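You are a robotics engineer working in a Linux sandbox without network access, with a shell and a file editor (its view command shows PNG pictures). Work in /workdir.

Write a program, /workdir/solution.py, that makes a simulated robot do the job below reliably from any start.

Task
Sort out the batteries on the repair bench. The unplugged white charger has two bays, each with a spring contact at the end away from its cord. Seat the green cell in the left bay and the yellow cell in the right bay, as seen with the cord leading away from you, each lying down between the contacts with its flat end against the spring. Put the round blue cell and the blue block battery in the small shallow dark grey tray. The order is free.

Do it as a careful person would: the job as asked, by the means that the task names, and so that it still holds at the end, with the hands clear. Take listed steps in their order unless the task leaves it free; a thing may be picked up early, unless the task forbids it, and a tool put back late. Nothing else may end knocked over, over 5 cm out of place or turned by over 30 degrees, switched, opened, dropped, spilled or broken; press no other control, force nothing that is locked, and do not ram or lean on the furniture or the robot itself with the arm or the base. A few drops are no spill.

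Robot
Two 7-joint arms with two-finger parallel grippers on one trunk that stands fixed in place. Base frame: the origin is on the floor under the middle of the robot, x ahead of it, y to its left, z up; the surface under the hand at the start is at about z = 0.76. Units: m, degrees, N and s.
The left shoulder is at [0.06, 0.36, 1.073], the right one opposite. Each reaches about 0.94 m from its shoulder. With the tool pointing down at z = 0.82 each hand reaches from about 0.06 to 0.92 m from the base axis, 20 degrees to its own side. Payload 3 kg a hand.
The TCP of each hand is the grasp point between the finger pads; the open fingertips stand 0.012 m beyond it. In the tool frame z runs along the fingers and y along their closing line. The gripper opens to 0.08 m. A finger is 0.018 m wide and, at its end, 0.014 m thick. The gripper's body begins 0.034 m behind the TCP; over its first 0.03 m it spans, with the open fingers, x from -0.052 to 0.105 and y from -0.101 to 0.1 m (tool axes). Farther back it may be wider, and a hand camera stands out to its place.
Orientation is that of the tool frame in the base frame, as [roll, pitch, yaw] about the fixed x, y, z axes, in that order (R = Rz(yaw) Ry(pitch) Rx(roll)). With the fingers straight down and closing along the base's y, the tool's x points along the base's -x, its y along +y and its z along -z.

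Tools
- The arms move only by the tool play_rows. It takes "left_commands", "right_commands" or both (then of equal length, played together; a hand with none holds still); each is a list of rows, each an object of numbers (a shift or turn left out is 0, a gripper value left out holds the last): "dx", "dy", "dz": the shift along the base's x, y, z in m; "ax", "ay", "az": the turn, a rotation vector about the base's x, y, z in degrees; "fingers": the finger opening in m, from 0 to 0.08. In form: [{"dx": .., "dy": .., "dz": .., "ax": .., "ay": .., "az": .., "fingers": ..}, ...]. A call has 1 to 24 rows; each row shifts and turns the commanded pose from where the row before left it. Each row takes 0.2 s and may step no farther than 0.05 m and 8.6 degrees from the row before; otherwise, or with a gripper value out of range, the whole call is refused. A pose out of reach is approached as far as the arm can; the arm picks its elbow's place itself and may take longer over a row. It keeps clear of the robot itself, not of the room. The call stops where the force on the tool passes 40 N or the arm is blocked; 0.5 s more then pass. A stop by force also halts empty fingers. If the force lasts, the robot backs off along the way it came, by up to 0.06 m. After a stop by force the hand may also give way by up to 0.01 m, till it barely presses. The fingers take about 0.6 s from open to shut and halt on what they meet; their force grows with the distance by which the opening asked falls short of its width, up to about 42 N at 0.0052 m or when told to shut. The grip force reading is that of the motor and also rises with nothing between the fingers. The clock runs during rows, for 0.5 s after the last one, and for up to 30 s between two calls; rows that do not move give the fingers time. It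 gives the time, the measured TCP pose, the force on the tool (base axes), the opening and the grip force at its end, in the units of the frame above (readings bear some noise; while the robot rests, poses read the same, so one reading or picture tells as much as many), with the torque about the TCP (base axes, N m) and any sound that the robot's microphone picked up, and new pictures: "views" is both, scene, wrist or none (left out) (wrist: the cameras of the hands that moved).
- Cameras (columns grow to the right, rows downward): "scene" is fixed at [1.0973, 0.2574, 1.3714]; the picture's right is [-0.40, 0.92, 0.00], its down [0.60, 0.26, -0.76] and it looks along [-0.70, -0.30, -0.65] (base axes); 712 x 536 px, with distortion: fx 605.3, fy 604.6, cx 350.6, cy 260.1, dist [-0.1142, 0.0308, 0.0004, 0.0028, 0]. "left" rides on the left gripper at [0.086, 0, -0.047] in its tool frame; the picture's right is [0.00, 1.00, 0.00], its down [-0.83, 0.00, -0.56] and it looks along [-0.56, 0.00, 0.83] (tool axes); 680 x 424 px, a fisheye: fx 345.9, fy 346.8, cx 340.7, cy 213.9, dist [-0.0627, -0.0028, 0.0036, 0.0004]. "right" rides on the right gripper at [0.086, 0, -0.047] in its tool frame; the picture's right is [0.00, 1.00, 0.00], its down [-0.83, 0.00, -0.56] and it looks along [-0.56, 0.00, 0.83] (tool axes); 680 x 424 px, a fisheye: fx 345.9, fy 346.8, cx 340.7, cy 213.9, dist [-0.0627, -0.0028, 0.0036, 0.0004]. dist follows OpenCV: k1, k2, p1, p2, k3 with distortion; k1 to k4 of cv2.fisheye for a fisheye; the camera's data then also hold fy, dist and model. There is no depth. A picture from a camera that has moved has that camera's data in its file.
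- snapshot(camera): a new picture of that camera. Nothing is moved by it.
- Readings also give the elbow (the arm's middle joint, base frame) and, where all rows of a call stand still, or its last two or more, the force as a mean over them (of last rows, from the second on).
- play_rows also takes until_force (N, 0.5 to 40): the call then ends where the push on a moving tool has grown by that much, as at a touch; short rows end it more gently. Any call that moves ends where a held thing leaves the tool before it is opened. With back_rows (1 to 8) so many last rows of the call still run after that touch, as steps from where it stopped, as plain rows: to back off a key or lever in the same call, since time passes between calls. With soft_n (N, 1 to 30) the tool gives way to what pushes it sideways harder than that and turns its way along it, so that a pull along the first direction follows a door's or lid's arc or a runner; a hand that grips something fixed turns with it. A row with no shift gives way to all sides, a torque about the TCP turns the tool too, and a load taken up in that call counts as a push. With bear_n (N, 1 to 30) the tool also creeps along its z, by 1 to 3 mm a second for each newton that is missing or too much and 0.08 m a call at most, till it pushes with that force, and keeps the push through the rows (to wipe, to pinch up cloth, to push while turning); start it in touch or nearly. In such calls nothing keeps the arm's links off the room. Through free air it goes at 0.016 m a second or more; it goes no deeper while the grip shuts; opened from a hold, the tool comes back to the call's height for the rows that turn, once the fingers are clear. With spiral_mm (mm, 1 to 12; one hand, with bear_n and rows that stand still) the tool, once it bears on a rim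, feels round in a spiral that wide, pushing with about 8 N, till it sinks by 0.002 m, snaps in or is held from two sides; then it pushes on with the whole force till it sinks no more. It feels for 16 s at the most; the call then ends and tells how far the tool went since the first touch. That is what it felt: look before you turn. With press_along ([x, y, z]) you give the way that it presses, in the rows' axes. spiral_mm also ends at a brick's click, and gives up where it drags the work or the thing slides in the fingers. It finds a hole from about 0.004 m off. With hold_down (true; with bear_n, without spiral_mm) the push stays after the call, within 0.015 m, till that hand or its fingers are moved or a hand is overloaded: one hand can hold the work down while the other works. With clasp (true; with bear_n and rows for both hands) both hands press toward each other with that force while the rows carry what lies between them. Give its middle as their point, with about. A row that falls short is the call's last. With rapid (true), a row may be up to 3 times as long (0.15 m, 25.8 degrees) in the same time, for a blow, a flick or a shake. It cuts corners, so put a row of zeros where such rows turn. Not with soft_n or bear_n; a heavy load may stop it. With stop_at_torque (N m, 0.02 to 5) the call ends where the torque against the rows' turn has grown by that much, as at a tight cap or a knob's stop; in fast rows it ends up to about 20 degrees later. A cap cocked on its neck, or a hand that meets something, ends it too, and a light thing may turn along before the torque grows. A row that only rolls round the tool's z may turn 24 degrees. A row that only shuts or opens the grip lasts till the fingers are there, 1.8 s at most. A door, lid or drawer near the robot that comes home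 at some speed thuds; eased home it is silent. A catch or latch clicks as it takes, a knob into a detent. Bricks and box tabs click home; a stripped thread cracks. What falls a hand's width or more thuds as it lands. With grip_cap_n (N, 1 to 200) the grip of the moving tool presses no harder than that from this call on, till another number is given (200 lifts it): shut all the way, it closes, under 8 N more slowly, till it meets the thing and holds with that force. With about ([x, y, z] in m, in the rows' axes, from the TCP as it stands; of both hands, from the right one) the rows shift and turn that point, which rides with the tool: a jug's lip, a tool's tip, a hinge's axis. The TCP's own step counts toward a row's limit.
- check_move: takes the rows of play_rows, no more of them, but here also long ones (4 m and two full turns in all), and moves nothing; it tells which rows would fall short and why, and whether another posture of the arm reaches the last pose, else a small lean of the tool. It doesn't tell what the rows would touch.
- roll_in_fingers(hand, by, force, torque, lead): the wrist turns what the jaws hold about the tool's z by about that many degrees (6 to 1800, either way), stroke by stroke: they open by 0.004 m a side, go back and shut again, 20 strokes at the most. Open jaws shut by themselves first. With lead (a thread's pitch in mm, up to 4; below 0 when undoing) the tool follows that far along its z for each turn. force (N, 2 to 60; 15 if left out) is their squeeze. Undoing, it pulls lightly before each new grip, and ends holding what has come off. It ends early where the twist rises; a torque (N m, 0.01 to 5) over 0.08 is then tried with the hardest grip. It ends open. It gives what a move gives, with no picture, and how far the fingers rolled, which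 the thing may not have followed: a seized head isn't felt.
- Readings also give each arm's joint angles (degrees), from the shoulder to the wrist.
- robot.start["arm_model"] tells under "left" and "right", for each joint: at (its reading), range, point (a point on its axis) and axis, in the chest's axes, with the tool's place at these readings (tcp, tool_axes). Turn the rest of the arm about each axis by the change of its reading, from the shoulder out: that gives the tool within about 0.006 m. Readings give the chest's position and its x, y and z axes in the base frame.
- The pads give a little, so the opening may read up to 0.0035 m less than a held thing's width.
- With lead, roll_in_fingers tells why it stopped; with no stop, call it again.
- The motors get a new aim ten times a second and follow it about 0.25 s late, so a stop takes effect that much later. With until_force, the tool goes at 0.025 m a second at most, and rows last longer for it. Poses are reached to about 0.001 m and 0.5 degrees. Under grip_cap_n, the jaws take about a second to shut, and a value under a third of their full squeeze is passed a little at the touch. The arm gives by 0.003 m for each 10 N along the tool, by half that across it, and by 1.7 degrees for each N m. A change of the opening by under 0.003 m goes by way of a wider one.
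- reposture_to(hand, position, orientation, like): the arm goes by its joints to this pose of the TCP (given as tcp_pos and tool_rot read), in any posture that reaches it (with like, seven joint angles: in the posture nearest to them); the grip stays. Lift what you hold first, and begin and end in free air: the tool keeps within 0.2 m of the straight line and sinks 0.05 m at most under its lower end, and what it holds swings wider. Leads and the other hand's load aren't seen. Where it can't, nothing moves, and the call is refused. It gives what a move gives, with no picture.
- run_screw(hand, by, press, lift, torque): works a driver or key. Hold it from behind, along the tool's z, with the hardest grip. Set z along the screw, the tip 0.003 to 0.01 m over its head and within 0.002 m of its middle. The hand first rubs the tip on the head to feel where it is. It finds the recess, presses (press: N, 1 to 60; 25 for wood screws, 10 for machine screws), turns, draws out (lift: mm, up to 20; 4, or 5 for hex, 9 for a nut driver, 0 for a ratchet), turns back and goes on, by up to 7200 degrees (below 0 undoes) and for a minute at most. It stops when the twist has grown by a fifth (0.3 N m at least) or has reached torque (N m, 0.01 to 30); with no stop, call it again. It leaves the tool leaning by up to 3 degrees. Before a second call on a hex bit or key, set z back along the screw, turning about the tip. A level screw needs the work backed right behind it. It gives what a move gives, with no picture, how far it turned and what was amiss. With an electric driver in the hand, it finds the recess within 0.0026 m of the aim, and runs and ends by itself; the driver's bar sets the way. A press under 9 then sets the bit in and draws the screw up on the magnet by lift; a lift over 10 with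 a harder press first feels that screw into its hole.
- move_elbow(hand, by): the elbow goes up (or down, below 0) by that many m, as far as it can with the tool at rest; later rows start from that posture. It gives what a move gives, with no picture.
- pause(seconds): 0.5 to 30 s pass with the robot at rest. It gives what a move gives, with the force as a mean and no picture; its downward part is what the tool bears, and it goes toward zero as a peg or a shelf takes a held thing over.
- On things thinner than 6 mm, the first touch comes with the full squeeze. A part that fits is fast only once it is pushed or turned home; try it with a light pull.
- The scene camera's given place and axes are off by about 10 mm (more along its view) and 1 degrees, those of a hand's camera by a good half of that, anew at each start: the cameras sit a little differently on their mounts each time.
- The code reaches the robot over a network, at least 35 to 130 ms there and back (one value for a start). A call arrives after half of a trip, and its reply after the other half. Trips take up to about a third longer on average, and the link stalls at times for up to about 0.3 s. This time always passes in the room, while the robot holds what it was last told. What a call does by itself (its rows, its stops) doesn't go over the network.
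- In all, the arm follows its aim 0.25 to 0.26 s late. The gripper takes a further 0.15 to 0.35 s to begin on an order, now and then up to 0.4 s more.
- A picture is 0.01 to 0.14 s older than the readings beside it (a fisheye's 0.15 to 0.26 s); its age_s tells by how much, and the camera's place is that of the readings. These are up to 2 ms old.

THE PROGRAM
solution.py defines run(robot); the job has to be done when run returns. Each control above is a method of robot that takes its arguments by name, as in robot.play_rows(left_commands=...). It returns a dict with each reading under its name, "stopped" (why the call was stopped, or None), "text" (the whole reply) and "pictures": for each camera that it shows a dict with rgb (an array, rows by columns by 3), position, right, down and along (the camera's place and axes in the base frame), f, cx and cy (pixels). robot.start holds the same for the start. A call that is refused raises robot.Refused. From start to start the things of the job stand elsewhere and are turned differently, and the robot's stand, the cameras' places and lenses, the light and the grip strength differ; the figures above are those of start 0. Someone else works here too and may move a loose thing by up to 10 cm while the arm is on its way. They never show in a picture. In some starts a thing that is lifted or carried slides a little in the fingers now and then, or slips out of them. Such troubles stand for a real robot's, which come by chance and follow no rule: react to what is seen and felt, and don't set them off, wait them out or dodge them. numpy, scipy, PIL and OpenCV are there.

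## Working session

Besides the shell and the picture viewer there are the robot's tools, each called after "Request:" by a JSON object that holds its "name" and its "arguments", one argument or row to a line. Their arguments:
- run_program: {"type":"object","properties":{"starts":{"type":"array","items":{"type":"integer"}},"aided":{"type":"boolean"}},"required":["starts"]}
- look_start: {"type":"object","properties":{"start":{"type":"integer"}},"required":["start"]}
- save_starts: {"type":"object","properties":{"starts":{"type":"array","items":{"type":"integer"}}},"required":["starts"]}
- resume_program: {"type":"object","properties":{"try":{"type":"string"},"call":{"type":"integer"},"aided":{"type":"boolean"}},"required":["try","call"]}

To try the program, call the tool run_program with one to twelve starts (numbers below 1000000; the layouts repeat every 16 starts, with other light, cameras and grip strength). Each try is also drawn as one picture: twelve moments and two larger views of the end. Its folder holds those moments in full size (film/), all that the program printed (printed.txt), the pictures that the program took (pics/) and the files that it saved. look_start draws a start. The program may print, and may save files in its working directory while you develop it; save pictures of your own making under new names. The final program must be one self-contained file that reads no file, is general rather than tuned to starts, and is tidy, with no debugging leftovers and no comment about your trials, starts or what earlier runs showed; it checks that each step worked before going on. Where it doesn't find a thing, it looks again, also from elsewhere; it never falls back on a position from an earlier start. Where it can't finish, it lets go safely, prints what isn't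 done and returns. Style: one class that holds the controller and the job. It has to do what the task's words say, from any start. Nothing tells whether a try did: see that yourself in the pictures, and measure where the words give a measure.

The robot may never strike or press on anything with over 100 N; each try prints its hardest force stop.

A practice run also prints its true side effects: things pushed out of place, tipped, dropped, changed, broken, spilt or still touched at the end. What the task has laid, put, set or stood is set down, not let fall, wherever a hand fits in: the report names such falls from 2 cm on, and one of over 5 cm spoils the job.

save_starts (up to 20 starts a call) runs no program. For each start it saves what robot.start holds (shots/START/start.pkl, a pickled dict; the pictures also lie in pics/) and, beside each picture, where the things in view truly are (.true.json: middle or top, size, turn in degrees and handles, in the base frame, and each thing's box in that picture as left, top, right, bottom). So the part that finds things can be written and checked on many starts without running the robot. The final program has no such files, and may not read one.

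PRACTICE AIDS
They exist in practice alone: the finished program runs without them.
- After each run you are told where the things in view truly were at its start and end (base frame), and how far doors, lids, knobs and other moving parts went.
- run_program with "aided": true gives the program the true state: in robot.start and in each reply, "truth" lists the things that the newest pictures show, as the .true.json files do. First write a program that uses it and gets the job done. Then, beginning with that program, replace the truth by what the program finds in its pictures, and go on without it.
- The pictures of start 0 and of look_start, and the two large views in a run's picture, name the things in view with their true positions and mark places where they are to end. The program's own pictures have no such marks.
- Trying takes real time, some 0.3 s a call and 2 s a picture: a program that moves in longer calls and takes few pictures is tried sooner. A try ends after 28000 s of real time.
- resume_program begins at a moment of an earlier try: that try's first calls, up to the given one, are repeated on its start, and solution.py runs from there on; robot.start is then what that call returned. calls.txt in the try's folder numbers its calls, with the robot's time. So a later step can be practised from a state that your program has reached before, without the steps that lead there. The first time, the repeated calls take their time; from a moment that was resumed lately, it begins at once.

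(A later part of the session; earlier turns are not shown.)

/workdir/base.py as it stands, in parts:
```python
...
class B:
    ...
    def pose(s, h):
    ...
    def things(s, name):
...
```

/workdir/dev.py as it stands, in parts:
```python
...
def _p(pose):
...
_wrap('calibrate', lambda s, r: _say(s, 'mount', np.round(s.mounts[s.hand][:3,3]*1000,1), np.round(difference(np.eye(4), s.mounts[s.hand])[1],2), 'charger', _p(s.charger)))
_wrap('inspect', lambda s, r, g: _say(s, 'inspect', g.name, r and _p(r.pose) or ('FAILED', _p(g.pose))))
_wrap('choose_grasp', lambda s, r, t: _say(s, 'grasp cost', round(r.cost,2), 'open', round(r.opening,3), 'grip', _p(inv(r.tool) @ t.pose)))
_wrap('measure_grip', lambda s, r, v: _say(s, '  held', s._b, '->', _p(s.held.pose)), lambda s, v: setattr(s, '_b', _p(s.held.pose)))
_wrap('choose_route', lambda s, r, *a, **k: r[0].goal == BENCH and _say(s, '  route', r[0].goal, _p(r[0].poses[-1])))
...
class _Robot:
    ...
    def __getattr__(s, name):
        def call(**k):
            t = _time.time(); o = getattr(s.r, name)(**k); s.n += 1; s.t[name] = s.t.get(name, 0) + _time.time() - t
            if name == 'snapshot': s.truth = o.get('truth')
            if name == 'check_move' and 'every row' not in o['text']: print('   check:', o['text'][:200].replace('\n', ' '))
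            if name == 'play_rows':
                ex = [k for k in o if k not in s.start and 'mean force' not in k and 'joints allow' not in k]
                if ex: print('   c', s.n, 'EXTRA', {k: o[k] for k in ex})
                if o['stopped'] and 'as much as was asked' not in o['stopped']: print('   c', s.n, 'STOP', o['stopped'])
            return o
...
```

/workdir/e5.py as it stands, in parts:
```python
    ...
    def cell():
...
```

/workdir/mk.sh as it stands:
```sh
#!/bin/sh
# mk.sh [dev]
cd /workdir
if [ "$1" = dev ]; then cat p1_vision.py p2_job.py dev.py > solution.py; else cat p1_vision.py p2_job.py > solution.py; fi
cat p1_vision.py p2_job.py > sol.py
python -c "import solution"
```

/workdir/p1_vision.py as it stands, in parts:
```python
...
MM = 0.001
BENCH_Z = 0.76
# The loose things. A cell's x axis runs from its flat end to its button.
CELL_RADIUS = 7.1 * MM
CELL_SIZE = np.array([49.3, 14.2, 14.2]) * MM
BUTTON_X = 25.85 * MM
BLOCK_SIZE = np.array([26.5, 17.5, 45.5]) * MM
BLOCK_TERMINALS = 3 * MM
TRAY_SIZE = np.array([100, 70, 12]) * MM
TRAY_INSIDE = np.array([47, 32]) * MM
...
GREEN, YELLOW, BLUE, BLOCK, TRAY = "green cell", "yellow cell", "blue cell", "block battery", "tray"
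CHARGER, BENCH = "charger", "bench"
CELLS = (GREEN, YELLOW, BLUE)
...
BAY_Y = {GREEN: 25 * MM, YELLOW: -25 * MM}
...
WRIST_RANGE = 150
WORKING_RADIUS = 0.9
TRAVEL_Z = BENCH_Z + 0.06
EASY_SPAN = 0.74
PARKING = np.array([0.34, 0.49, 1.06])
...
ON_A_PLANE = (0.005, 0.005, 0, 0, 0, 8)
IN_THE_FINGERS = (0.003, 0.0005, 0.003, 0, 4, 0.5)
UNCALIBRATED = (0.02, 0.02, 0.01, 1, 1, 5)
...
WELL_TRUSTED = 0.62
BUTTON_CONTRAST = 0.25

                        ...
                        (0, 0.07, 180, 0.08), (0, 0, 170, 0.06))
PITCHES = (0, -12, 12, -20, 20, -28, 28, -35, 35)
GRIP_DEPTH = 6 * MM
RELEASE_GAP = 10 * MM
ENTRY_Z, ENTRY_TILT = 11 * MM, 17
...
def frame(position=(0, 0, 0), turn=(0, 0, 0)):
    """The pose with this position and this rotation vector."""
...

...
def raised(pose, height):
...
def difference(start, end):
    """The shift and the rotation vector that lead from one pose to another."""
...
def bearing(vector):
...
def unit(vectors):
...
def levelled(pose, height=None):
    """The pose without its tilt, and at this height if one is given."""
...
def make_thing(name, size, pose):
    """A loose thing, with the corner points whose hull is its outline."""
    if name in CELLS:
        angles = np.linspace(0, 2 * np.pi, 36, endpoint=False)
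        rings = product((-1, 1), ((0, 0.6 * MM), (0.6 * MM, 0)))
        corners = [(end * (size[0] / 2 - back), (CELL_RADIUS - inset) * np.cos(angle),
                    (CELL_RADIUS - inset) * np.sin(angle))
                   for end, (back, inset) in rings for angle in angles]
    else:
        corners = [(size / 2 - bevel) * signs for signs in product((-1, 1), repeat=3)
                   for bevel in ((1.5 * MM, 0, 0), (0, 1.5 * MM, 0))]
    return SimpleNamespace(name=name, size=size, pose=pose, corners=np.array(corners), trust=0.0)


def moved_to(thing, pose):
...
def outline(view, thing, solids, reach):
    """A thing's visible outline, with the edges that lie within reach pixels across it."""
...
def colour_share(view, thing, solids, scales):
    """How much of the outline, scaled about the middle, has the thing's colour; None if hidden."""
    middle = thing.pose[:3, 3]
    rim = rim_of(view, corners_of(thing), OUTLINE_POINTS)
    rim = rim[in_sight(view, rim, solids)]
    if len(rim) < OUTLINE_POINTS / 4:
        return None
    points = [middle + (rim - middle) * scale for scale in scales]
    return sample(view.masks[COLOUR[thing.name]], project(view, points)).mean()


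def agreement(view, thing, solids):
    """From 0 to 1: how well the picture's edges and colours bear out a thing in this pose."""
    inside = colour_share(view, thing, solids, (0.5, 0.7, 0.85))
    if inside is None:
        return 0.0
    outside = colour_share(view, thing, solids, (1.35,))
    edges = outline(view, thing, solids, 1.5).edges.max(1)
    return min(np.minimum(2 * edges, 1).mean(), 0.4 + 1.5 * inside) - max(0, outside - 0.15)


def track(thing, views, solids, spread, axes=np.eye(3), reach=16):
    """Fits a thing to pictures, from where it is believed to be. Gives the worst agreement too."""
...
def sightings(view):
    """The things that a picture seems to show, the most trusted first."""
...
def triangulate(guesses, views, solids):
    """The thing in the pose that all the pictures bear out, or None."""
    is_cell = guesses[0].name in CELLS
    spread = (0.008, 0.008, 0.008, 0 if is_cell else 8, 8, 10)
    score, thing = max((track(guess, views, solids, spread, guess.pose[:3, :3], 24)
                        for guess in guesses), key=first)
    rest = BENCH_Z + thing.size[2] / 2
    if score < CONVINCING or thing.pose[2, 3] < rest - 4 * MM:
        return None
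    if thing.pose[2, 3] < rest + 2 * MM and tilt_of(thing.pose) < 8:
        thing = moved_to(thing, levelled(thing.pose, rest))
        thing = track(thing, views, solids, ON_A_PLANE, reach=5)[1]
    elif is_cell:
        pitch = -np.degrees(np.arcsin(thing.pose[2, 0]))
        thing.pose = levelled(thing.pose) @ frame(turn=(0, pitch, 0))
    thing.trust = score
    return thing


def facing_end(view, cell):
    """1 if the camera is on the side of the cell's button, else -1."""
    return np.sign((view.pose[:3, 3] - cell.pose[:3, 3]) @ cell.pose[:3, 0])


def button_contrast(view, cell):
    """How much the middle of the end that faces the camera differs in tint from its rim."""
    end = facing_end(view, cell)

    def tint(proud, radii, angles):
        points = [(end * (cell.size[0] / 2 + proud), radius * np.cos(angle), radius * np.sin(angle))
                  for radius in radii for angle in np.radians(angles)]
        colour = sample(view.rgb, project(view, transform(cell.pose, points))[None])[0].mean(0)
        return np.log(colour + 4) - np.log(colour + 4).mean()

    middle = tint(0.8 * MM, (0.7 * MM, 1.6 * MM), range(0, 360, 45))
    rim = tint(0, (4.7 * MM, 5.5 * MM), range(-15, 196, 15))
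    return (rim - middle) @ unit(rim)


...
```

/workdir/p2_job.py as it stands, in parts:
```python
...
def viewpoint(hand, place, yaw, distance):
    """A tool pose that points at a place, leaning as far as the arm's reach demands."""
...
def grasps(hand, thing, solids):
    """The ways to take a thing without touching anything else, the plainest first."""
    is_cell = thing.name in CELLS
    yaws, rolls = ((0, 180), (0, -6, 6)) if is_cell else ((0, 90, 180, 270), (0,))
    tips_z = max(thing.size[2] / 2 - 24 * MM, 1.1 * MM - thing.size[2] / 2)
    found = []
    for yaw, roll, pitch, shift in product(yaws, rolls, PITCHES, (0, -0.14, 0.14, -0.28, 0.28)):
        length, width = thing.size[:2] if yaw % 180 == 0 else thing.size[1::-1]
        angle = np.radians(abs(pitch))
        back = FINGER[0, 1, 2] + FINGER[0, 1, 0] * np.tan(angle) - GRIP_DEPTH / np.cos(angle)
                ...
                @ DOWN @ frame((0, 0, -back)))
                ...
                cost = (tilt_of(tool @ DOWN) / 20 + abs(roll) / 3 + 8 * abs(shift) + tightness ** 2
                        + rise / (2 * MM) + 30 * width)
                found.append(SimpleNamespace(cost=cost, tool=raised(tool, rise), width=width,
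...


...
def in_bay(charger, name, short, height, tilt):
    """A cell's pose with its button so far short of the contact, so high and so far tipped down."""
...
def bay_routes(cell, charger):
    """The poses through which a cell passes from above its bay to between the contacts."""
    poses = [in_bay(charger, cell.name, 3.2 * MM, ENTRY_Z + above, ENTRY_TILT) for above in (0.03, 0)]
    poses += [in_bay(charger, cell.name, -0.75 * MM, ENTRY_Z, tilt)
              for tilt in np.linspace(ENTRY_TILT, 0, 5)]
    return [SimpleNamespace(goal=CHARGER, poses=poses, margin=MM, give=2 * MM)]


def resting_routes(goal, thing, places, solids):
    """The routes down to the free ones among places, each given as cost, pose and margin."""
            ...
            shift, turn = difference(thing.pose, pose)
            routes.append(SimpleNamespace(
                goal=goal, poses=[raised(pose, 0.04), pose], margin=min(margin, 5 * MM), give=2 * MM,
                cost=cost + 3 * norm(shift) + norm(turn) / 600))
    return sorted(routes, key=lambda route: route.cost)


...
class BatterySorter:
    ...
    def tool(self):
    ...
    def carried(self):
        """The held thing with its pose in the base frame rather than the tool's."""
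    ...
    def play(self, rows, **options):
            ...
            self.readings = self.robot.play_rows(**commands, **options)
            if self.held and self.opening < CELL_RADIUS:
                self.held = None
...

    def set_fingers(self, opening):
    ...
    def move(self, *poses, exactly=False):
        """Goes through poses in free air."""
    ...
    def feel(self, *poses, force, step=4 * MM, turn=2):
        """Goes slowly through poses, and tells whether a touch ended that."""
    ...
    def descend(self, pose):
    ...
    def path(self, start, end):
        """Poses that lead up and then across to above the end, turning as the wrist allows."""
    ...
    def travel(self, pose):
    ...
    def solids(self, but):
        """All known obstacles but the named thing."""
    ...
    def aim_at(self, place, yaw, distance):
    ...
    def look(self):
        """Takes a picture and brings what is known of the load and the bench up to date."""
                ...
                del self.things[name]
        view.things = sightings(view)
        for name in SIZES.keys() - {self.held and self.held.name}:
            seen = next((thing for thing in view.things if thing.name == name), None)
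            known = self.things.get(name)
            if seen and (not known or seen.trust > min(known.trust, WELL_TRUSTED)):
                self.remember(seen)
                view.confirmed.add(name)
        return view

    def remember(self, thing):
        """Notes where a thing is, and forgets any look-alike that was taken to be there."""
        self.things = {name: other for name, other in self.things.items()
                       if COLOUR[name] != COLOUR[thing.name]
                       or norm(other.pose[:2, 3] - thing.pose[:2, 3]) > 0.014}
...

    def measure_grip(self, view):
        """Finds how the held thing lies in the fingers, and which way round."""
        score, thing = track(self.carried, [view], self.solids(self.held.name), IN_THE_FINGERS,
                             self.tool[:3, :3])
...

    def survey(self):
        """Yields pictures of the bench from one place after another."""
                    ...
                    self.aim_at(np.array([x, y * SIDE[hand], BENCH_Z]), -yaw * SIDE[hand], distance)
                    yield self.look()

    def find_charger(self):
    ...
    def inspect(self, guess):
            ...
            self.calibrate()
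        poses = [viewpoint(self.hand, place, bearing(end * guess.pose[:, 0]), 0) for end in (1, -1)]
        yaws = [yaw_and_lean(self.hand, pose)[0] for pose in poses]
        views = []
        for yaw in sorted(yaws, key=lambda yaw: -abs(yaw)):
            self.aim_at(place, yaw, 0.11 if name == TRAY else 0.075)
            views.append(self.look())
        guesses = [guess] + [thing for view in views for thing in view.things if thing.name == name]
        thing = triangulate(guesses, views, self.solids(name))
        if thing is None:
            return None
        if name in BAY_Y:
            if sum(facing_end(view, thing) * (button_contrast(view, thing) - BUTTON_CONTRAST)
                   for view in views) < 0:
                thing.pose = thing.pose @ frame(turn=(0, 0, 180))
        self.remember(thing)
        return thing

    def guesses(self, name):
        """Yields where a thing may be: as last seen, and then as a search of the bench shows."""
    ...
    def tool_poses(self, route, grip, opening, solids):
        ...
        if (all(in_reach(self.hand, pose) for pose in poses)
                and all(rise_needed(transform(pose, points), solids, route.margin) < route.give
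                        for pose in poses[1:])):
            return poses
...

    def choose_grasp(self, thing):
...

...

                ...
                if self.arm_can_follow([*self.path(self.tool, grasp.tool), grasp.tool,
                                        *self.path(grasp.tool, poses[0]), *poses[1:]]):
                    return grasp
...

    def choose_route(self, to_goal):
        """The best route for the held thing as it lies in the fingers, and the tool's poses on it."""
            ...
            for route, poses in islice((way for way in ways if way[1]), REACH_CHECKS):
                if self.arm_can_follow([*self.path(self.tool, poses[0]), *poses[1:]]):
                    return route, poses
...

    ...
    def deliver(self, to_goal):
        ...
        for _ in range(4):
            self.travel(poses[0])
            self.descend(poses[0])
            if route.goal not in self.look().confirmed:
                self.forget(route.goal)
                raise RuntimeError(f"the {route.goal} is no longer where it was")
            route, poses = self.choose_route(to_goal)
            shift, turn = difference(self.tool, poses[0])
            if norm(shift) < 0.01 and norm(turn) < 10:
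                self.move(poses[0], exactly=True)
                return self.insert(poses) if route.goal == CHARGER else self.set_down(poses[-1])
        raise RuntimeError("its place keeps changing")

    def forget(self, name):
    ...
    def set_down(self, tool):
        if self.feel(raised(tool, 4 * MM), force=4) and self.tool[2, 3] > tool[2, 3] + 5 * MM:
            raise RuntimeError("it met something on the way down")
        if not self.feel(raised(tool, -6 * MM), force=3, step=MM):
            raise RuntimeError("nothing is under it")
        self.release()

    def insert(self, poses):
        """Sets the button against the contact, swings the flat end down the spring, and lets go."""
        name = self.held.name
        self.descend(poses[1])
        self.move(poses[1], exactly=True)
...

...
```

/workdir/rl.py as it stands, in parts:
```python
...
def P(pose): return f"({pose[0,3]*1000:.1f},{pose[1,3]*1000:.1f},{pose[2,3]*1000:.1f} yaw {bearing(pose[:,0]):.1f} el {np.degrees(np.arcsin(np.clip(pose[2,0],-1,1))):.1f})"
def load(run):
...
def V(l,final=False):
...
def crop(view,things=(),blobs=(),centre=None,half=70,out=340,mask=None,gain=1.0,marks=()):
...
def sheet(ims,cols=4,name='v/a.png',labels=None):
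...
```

View /workdir/v/a.png

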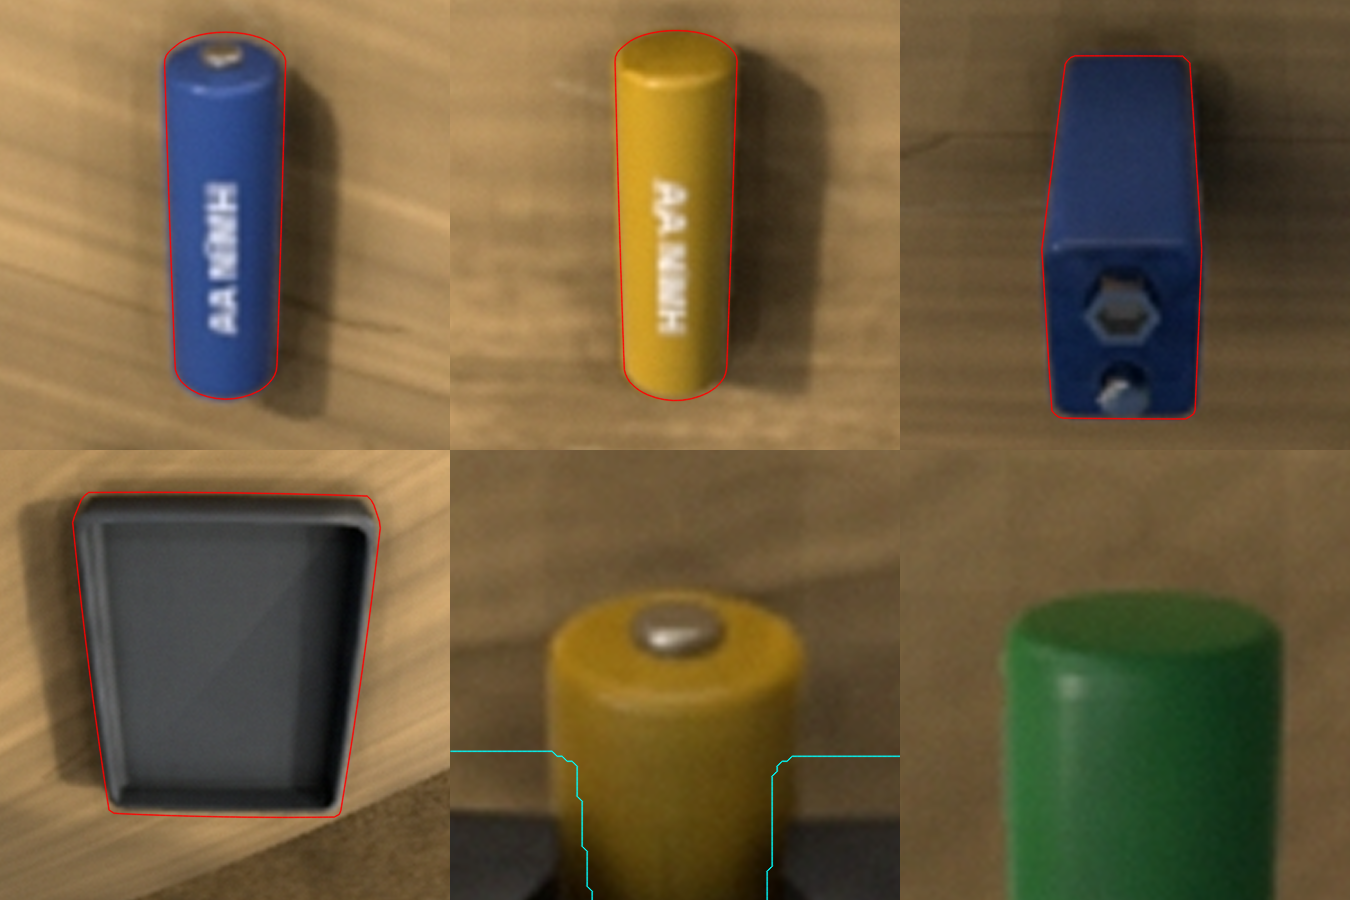

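```bash
cd /workdir && python - <<'E'
s=open('p1_vision.py').read()
s=s.replace("CELL_SIZE = np.array([49.3, 14.2, 14.2]) * MM","CELL_SIZE = np.array([48.2, 14.2, 14.2]) * MM")
s=s.replace("BLOCK_SIZE = np.array([26.5, 17.5, 45.5]) * MM","BLOCK_SIZE = np.array([26, 17.2, 45]) * MM")
s=s.replace("TRAY_SIZE = np.array([100, 70, 12]) * MM","TRAY_SIZE = np.array([99.5, 69.5, 12]) * MM")
s=s.replace("((0, 0.6 * MM), (0.6 * MM, 0))","((0, MM), (MM, 0))")
s=s.replace('''        corners = [(size / 2 - bevel) * signs for signs in product((-1, 1), repeat=3)
                   for bevel in ((1.5 * MM, 0, 0), (0, 1.5 * MM, 0))]''','''        corners = [(size / 2 - bevel) * signs for signs in product((-1, 1), repeat=3)
                   for bevel in (1 - np.eye(3)) * MM]''')
s=s.replace('''    edges = outline(view, thing, solids, 1.5).edges.max(1)
    return min(np.minimum(2 * edges, 1).mean(), 0.4 + 1.5 * inside) - max(0, outside - 0.15)''','''    edges = outline(view, thing, solids, 1.5).edges * (0.8, 1.3, 1.5, 1.5, 1.5, 1.3, 0.8)
    return min(np.minimum(edges.max(1), 1).mean(), 0.4 + 1.5 * inside) - max(0, outside - 0.1)''')
open('p1_vision.py','w').write(s)
E
./mk.sh; python t3.py | cut -c1-230; cat > t6.py <<'E'
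from rl import *
L=load(8); ims=[];lab=[]
rng=np.random.default_rng(1)
for i,n,x,z,el in ((122,GREEN,14,13.5,19.8),(124,GREEN,13.8,14,19.8),(128,GREEN,.5,10.6,28.3),(131,GREEN,.9,11.2,28.3),(135,GREEN,.1,9.8,28.3),(146,YELLOW,-5.2,8.5,20.2),(147,YELLOW,-4.6,9,20.2),(152,YELLOW,1.4,8.9,19.9)):
    l=L[i]; v=V(l); o=[]
    for k in range(3):
        d=rng.normal(size=3)*(2,2,4)*(k>0)
        t=make_thing(n,CELL_SIZE,l['tool']@frame(((x+d[0])*MM,0,(z+d[1])*MM),(0,-el-d[2],0))@frame(turn=(180,0,0)))
        sc,f=track(t,[v],{},IN_THE_FINGERS,l['tool'][:3,:3],28); o.append(f"{sc:.2f} {P(inv(l['tool'])@f.pose)}")
        if k==0:
            r=outline(v,f,{},3); of=(r.edges.argmax(1)*.5-3); m=(r.pixels+r.normals*of[:,None])[r.edges.max(1)>.2]
            ims.append(crop(v,[f],half=110,gain=1.5,marks=m)); lab.append(f"{i} {button_contrast(v,f):.2f}")
    print(i,(x,z,el),*o)
sheet(ims,labels=lab)
E
python t6.py
```

```text
     [('tray', 0.73, '(478.2,128.6,766.0 yaw 145.2 el 0.0)')]
     [('tray', 0.74, '(479.0,127.3,766.0 yaw 145.2 el 0.0)'), ('blue c', 0.71, '(665.2,113.0,767.1 yaw 166.9 el 0.0)'), ('green ', 0.66, '(716.2,187.3,767.1 yaw 140.3 el 0.0)'), ('yellow', 0.5, '(705.1,-174.2,767.1 yaw 3.0 el 0.0)
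tray None 0.31 0.11
  free 0.59 (477.8,128.0,760.6 yaw 145.1 el -1.5)
     [('yellow', 0.86, '(710.2,-180.1,767.1 yaw 0.0 el 0.0)'), ('blue c', 0.51, '(643.9,-180.7,767.1 yaw 21.8 el 0.0)')]
     [('blue c', 0.85, '(632.6,-184.9,767.1 yaw 21.2 el 0.0)'), ('yellow', 0.78, '(708.7,-180.4,767.1 yaw -0.0 el 0.0)')]
blue cell ('(632.8,-184.9,767.1 yaw 21.0 el 0.0)', 0.99) 0.36 0.19
  free 0.7 (639.3,-182.4,766.9 yaw 21.1 el 0.5)
     [('yellow', 0.86, '(709.9,-180.1,767.1 yaw 0.0 el 0.0)'), ('blue c', 0.83, '(632.9,-184.8,767.1 yaw 21.1 el 0.0)')]
     [('blue c', 0.85, '(632.4,-184.7,767.1 yaw 21.3 el 0.0)'), ('yellow', 0.79, '(708.7,-179.9,767.1 yaw 0.1 el 0.0)')]
blue cell ('(632.7,-184.7,767.1 yaw 21.1 el 0.0)', 0.98) 0.2 0.11
  free 0.98 (632.7,-184.7,766.8 yaw 21.1 el -0.3)
     [('green ', 0.83, '(716.4,186.5,767.1 yaw 140.7 el 0.0)'), ('block ', 0.83, '(654.7,119.0,782.5 yaw 1.7 el 0.0)'), ('tray', 0.68, '(476.3,129.2,766.0 yaw 145.0 el 0.0)')]
     [('block ', 0.84, '(654.0,119.1,782.5 yaw 0.9 el 0.0)'), ('green ', 0.78, '(715.9,186.8,767.1 yaw 140.7 el 0.0)'), ('yellow', 0.51, '(710.1,-171.6,767.1 yaw 0.1 el 0.0)')]
block battery ('(654.2,119.1,782.5 yaw 0.7 el 0.0)', 0.98) 0.42 0.16
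  free 0.97 (654.4,119.2,781.9 yaw 1.1 el -0.7)
     [('green ', 0.84, '(717.1,187.0,767.1 yaw 141.0 el 0.0)'), ('block ', 0.78, '(656.2,117.9,782.5 yaw 9.2 el 0.0)')]
     [('green ', 0.85, '(717.2,187.2,767.1 yaw 140.7 el 0.0)'), ('block ', 0.56, '(657.6,108.6,768.6 yaw 99.9 el 0.0)')]
green cell ('(717.2,187.1,767.1 yaw 140.8 el 0.0)', 0.99) 0.38 0.11
  free 0.99 (717.2,187.1,767.1 yaw 140.8 el 0.1)
     [('blue c', 0.8, '(633.4,-184.7,767.1 yaw 20.5 el 0.0)'), ('yellow', 0.74, '(711.5,-180.1,767.1 yaw 0.1 el 0.0)'), ('blue c', 0.68, '(675.4,65.8,797.1 yaw 117.4 el 0.0)')]
     [('blue c', 0.87, '(632.9,-184.9,767.1 yaw 21.1 el 0.0)'), ('yellow', 0.83, '(709.7,-180.1,767.1 yaw -0.2 el 0.0)'), ('blue c', 0.53, '(832.3,-238.6,797.1 yaw 91.6 el 0.0)'), ('tray', 0.48, '(756.4,-45.5,766.0 yaw 89.9 el 0.0
yellow cell ('(710.0,-180.1,767.1 yaw -0.1 el 0.0)', 0.94) 0.32 0.16
  free 0.94 (710.1,-180.1,766.7 yaw -0.1 el 0.6)
122 (14, 13.5, 19.8) 1.00 (13.1,0.9,15.2 yaw 0.4 el 22.2) 1.00 (13.0,0.9,15.3 yaw 0.2 el 22.3) 1.00 (13.1,0.9,15.2 yaw 0.4 el 22.4)
124 (13.8, 14, 19.8) 1.00 (13.0,0.1,15.7 yaw 0.1 el 22.4) 1.00 (13.1,0.1,15.6 yaw 0.1 el 22.2) 1.00 (13.0,0.1,15.7 yaw 0.0 el 22.4)
128 (0.5, 10.6, 28.3) 1.00 (-1.1,-0.1,12.7 yaw -0.4 el 33.3) 1.00 (-1.2,-0.2,12.8 yaw -0.3 el 33.7) 0.82 (-5.7,-0.2,13.0 yaw -0.0 el 25.2)
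131 (0.9, 11.2, 28.3) 1.00 (-0.9,0.1,12.0 yaw -0.1 el 31.2) 1.00 (-0.9,0.1,12.0 yaw -0.1 el 31.6) 1.00 (-1.0,0.1,12.2 yaw -0.1 el 31.7)
135 (0.1, 9.8, 28.3) 0.99 (-1.6,-0.1,12.1 yaw -0.4 el 32.6) 0.99 (-1.9,-0.1,12.4 yaw -0.4 el 33.4) 0.99 (-1.8,-0.0,12.2 yaw -0.4 el 32.6)
146 (-5.2, 8.5, 20.2) 0.96 (-7.6,-0.2,8.6 yaw 0.2 el 20.8) 0.98 (-7.4,-0.0,8.4 yaw -0.4 el 20.4) 0.98 (-7.5,0.0,8.5 yaw -0.5 el 20.4)
147 (-4.6, 9, 20.2) 0.99 (-5.4,0.4,9.6 yaw -0.0 el 17.7) 0.99 (-5.6,0.5,9.8 yaw -0.4 el 18.1) 0.99 (-5.8,0.5,9.9 yaw -0.4 el 18.2)
152 (1.4, 8.9, 19.9) 0.90 (0.1,0.0,9.1 yaw 0.1 el 20.0) 0.88 (-0.1,-0.1,9.4 yaw 0.5 el 19.9) 0.89 (-0.0,-0.0,9.4 yaw 0.4 el 20.0)
```

View /workdir/v/a.png

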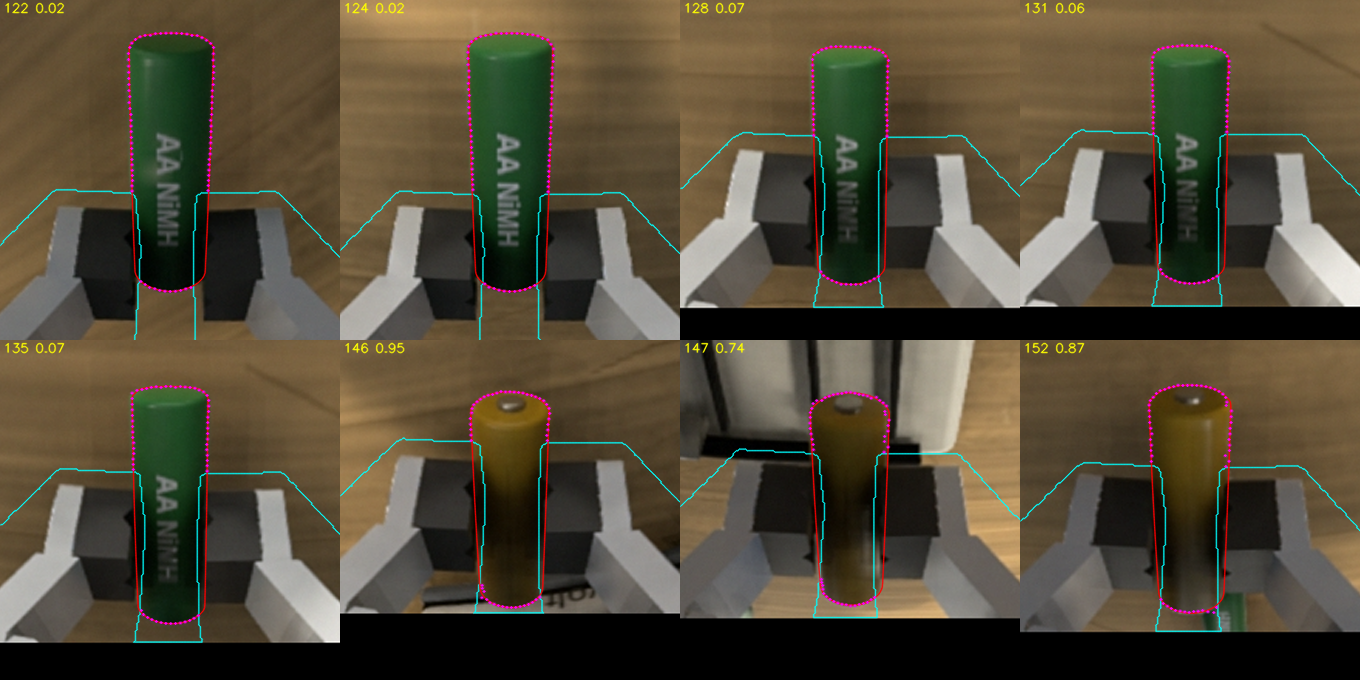

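```bash
cd /workdir && cat > t7.py <<'E'
from rl import *
L=load(8)
C=((122,GREEN,14,13.5,19.8),(124,GREEN,13.8,14,19.8),(128,GREEN,.5,10.6,28.3),(131,GREEN,.9,11.2,28.3),(135,GREEN,.1,9.8,28.3),(146,YELLOW,-5.2,8.5,20.2),(147,YELLOW,-4.6,9,20.2),(152,YELLOW,1.4,8.9,19.9))
vs={c[0]:V(L[c[0]]) for c in C}
for r,ln in ((7.1,48.2),(7.0,48.2),(6.95,48.2),(7.0,47.7),(6.95,47.7),(7.0,48.7)):
    sol.CELL_RADIUS=r*MM; E=[]
    for i,n,x,z,el in C:
        l=L[i]; t=make_thing(n,np.array([ln,14,14])*MM,l['tool']@frame((x*MM,0,z*MM),(0,-el,0))@frame(turn=(180,0,0)))
        sc,f=track(t,[vs[i]],{},IN_THE_FINGERS,l['tool'][:3,:3],20); d=inv(t.pose)@f.pose; E.append([d[0,3]*1000,d[2,3]*1000,np.degrees(d[2,0])])
    print(r,ln,*np.round(np.array(E).T,1))
E
python t7.py
```

```text
7.1 48.2 [-0.3 -0.2 -0.5 -1.2 -0.5 -2.1 -0.6 -1.2] [-2.  -1.8 -2.7 -1.5 -2.9 -0.7 -0.9 -0.7] [-2.5 -2.4 -5.4 -2.8 -4.  -0.3  2.6 -0. ]
7.0 48.2 [-0.1  0.1 -0.3 -1.1 -0.3 -1.6 -0.2 -0.7] [-1.3 -0.8 -1.9 -1.1 -2.2  0.1 -0.3 -0. ] [-1.3 -0.8 -3.1 -2.  -3.   0.8  2.8  0.8]
6.95 48.2 [ 0.1  0.2 -0.3 -0.9 -0.2 -1.2 -0.  -0.4] [-0.7 -0.7 -1.7 -0.4 -1.6  0.7  0.   0.6] [-0.2 -0.6 -3.3 -0.5 -1.8  1.3  3.2  1.4]
7.0 47.7 [ 0.3  0.4  0.  -0.8  0.  -1.3 -0.  -0.5] [-0.8 -0.6 -1.4 -0.7 -1.8  0.3 -0.1  0.3] [-2.2 -2.  -4.6 -3.3 -4.3 -0.1  2.   0.1]
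6.95 47.7 [ 0.3  0.5  0.1 -0.6  0.1 -0.9  0.4 -0.2] [-0.4 -0.4 -1.2 -0.  -1.3  1.   0.5  0.8] [-1.1 -1.6 -4.4 -1.7 -3.   0.7  2.9  0.5]
7.0 48.7 [-0.4 -0.1 -0.7 -1.4 -0.7 -2.  -2.3 -0.9] [-1.6 -1.  -2.2 -1.5 -2.6 -0.3 -3.6  0.1] [-0.2  0.3 -1.9 -1.1 -1.8  1.1 -0.8  1.8]
```

```bash
cd /workdir && cat > ed.py <<'E'
def edit(path, *pairs):
    s=open(path).read()
    for a,b in zip(pairs[::2],pairs[1::2]):
        if isinstance(a,tuple):
            i=s.index(a[0]); j=s.index(a[1],i+1); s=s[:i]+b+s[j:]
        else:
            assert s.count(a)==1,(s.count(a),a); s=s.replace(a,b)
    open(path,'w').write(s)
E
python - <<'E'
from ed import edit
edit('p1_vision.py',
"CELL_RADIUS = 7.1 * MM\nCELL_SIZE = np.array([48.2, 14.2, 14.2]) * MM","CELL_SIZE = np.array([48.1, 13.9, 13.9]) * MM\nCELL_RADIUS = CELL_SIZE[1] / 2",
"WORKING_RADIUS = 0.9","WORKING_RADIUS = 0.88",
"TRAVEL_Z = BENCH_Z + 0.06\n","TRAVEL_Z = BENCH_Z + 0.065\n",
"IN_THE_FINGERS = (0.003, 0.0005, 0.003, 0, 4, 0.5)","HELD_FAST = (0.0003, 0.0005, 0.0003, 0, 0.4, 0.5)\nSLID = (0.003, 0.0005, 0.003, 0, 4, 0.5)",
"BUTTON_CONTRAST = 0.25","BUTTON_CONTRAST = 0.28",
"PITCHES = (0, -12, 12, -20, 20, -28, 28, -35, 35)","PITCHES = (0, 10, 18, 26, 34, -12)",
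"    is_cell = guesses[0].name in CELLS\n    spread = (0.008, 0.008, 0.008, 0 if is_cell else 8, 8, 10)\n",
"    name = guesses[0].name\n    spread = ON_A_PLANE if name == TRAY else (0.008, 0.008, 0.008, 8 * (name == BLOCK), 8, 10)\n",
"    elif is_cell:\n","    elif name in CELLS:\n")
edit('p2_job.py',
"""    yaws, rolls = ((0, 180), (0, -6, 6)) if is_cell else ((0, 90, 180, 270), (0,))
""","""    turns = [*product((0, 180), (0, -6, 6) if is_cell else (0,)), (90, 0), (270, 0)]
""",
"for yaw, roll, pitch, shift in product(yaws, rolls, PITCHES,","for (yaw, roll), pitch, shift in product(turns, PITCHES,",
"+ rise / (2 * MM) + 30 * width)","+ rise / (2 * MM) + 3 * (pitch < 0) + (width / 0.025) ** 2)",
"""    poses = [in_bay(charger, cell.name, 3.2 * MM, ENTRY_Z + above, ENTRY_TILT) for above in (0.03, 0)]
""","""    poses = [in_bay(charger, cell.name, 3.2 * MM, ENTRY_Z, ENTRY_TILT)]
""",
("            routes.append(SimpleNamespace(","    return sorted(routes"),
"""            cost += 3 * norm(shift) + norm(turn) / 600 + (not is_above(thing.pose, pose))
            routes.append(SimpleNamespace(goal=goal, poses=[pose], margin=min(margin, 5 * MM), cost=cost))
""",
"margin=MM, give=2 * MM)","margin=MM)",
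"def resting_routes(",'''def is_above(pose, other):
    shift, turn = difference(pose, other)
    return norm(shift[:2]) < 8 * MM and norm(turn) < 10


def resting_routes(''',
"< route.give\n                        for pose in poses[1:])):","< 2 * MM\n                        for pose in poses)):",
"*self.path(grasp.tool, poses[0]), *poses[1:]]","*self.path(grasp.tool, poses[0]), *poses]",
"*self.path(self.tool, poses[0]), *poses[1:]]","*self.path(self.tool, poses[0]), *poses]",
("            if self.held and self.opening < CELL_RADIUS","        return None\n\n    def set_fingers"),
'''            stopped = self.readings["stopped"]
            if self.held and (self.opening < CELL_RADIUS or "left the tool" in str(stopped)):
                self.remember(moved_to(self.held, levelled(self.carried.pose, BENCH_Z + self.held.size[2] / 2)))
                self.things[self.held.name].trust, self.held = 0.0, None
                self.set_fingers(RELEASE_GAP)
                raise RuntimeError("it slipped out of the fingers")
            if stopped:
                return stopped
''',
("        view.things = sightings(view)","    def remember"),
'''        view.things = sightings(view)
        for seen in view.things:
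            known = self.things.get(seen.name)
            if seen.name in view.confirmed or (self.held and seen.name == self.held.name):
                continue
            if not known or seen.trust > known.trust or (
                    seen.trust > WELL_TRUSTED and norm(difference(known.pose, seen.pose)[0]) < seen.size[0]):
                seen.trust = max(seen.trust, known.trust if known else 0)
                self.remember(seen)
                view.confirmed.add(seen.name)
        return view

''',
("        score, thing = track(self.carried","    def survey"),
'''        (fast, kept), (score, thing) = [
            track(self.carried, [view], self.solids(self.held.name), spread, self.tool[:3, :3], reach)
            for spread, reach in ((HELD_FAST, 8), (SLID, 40))]
        if max(fast, score) < 0.55:
            raise RuntimeError("it does not lie squarely in the fingers")
        if fast > score - 0.08:
            thing = kept
        if thing.name in BAY_Y and abs(self.held.pose[1, 0]) < 0.5 and button_evidence(view, thing) < -0.12:
            thing.pose = thing.pose @ END_FOR_END
        self.held = moved_to(thing, inv(self.tool) @ thing.pose)

''',
("        poses = [viewpoint(self.hand, place, bearing","        guesses = [guess]"),
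'''        views = []
        ends = [end * guess.pose[:3, 0] for end in (1, -1)]
        for direction in sorted(ends, key=lambda end: end @ self.tool[:3, 0]):
            self.aim_at(place, bearing(direction), 0.11 if name == TRAY else 0.075)
            views.append(self.look())
''',
("        if name in BAY_Y:\n            if sum(","        self.remember(thing)\n        return thing"),
'''        if name in BAY_Y and sum(button_evidence(view, thing) for view in views) < 0:
            thing.pose = thing.pose @ END_FOR_END
''',
("            self.travel(poses[0])\n            self.descend","        raise RuntimeError(\"its place"),
'''            self.travel(poses[0])
            if route.goal not in self.look().confirmed:
                self.forget(route.goal)
                raise RuntimeError(f"the {route.goal} is no longer where it was")
            route, poses = self.choose_route(to_goal)
            if is_above(self.tool, poses[0]):
                self.descend(raised(poses[0], 0.012))
                return self.insert(poses) if route.goal == CHARGER else self.set_down(poses[0])
''',
("        if self.feel(raised(tool, 4 * MM)","            raise RuntimeError(\"nothing is under"),
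"        if not self.feel(raised(tool, -6 * MM), force=3, step=1.5 * MM):\n",
"""            raise RuntimeError("nothing is under it")
""","""            raise RuntimeError("nothing is under it")
        if self.tool[2, 3] > tool[2, 3] + 5 * MM:
            raise RuntimeError("it met something on the way down")
""",
("        self.descend(poses[1])","        self.look()\n        offset"),
'''        self.move(raised(poses[0], 0.011), exactly=True)
        self.feel(*poses, force=10, step=1.5 * MM, turn=2.2)
''')
edit('p1_vision.py',
("def facing_end","    def tint("),'''def button_evidence(view, cell):
    """Above zero if the end that faces the camera looks as the cell's pose has it.

    The flat end has one colour all over, while the other has a grey button in its middle.
    """
    end = np.sign((view.pose[:3, 3] - cell.pose[:3, 3]) @ cell.pose[:3, 0])

''',
"    return (rim - middle) @ unit(rim)","    return end * ((rim - middle) @ unit(rim) - BUTTON_CONTRAST)",
"BUTTON_X = 25.85 * MM\n","BUTTON_X = 25.6 * MM\nEND_FOR_END = np.diag([-1.0, -1.0, 1.0, 1.0])\n")
edit('dev.py',
"r and _p(r.pose) or ('FAILED', _p(g.pose))))","r and _p(r.pose) + ' %.2f' % r.trust or 'FAILED' + _p(g.pose), 'q', *np.round(s.readings[s.hand + '_joint angles'][:3]).astype(int)))",
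"s._b, '->', _p(s.held.pose))","s._b, '->', _p(s.held.pose), 'ag %.2f' % agreement(v, s.carried, {}), 'btn %.2f' % button_evidence(v, s.carried) * (s.held.name in BAY_Y))",
"if ex: print","if ex and not o['stopped']: print")
E
./mk.sh dev
```

```text
(no output)
```

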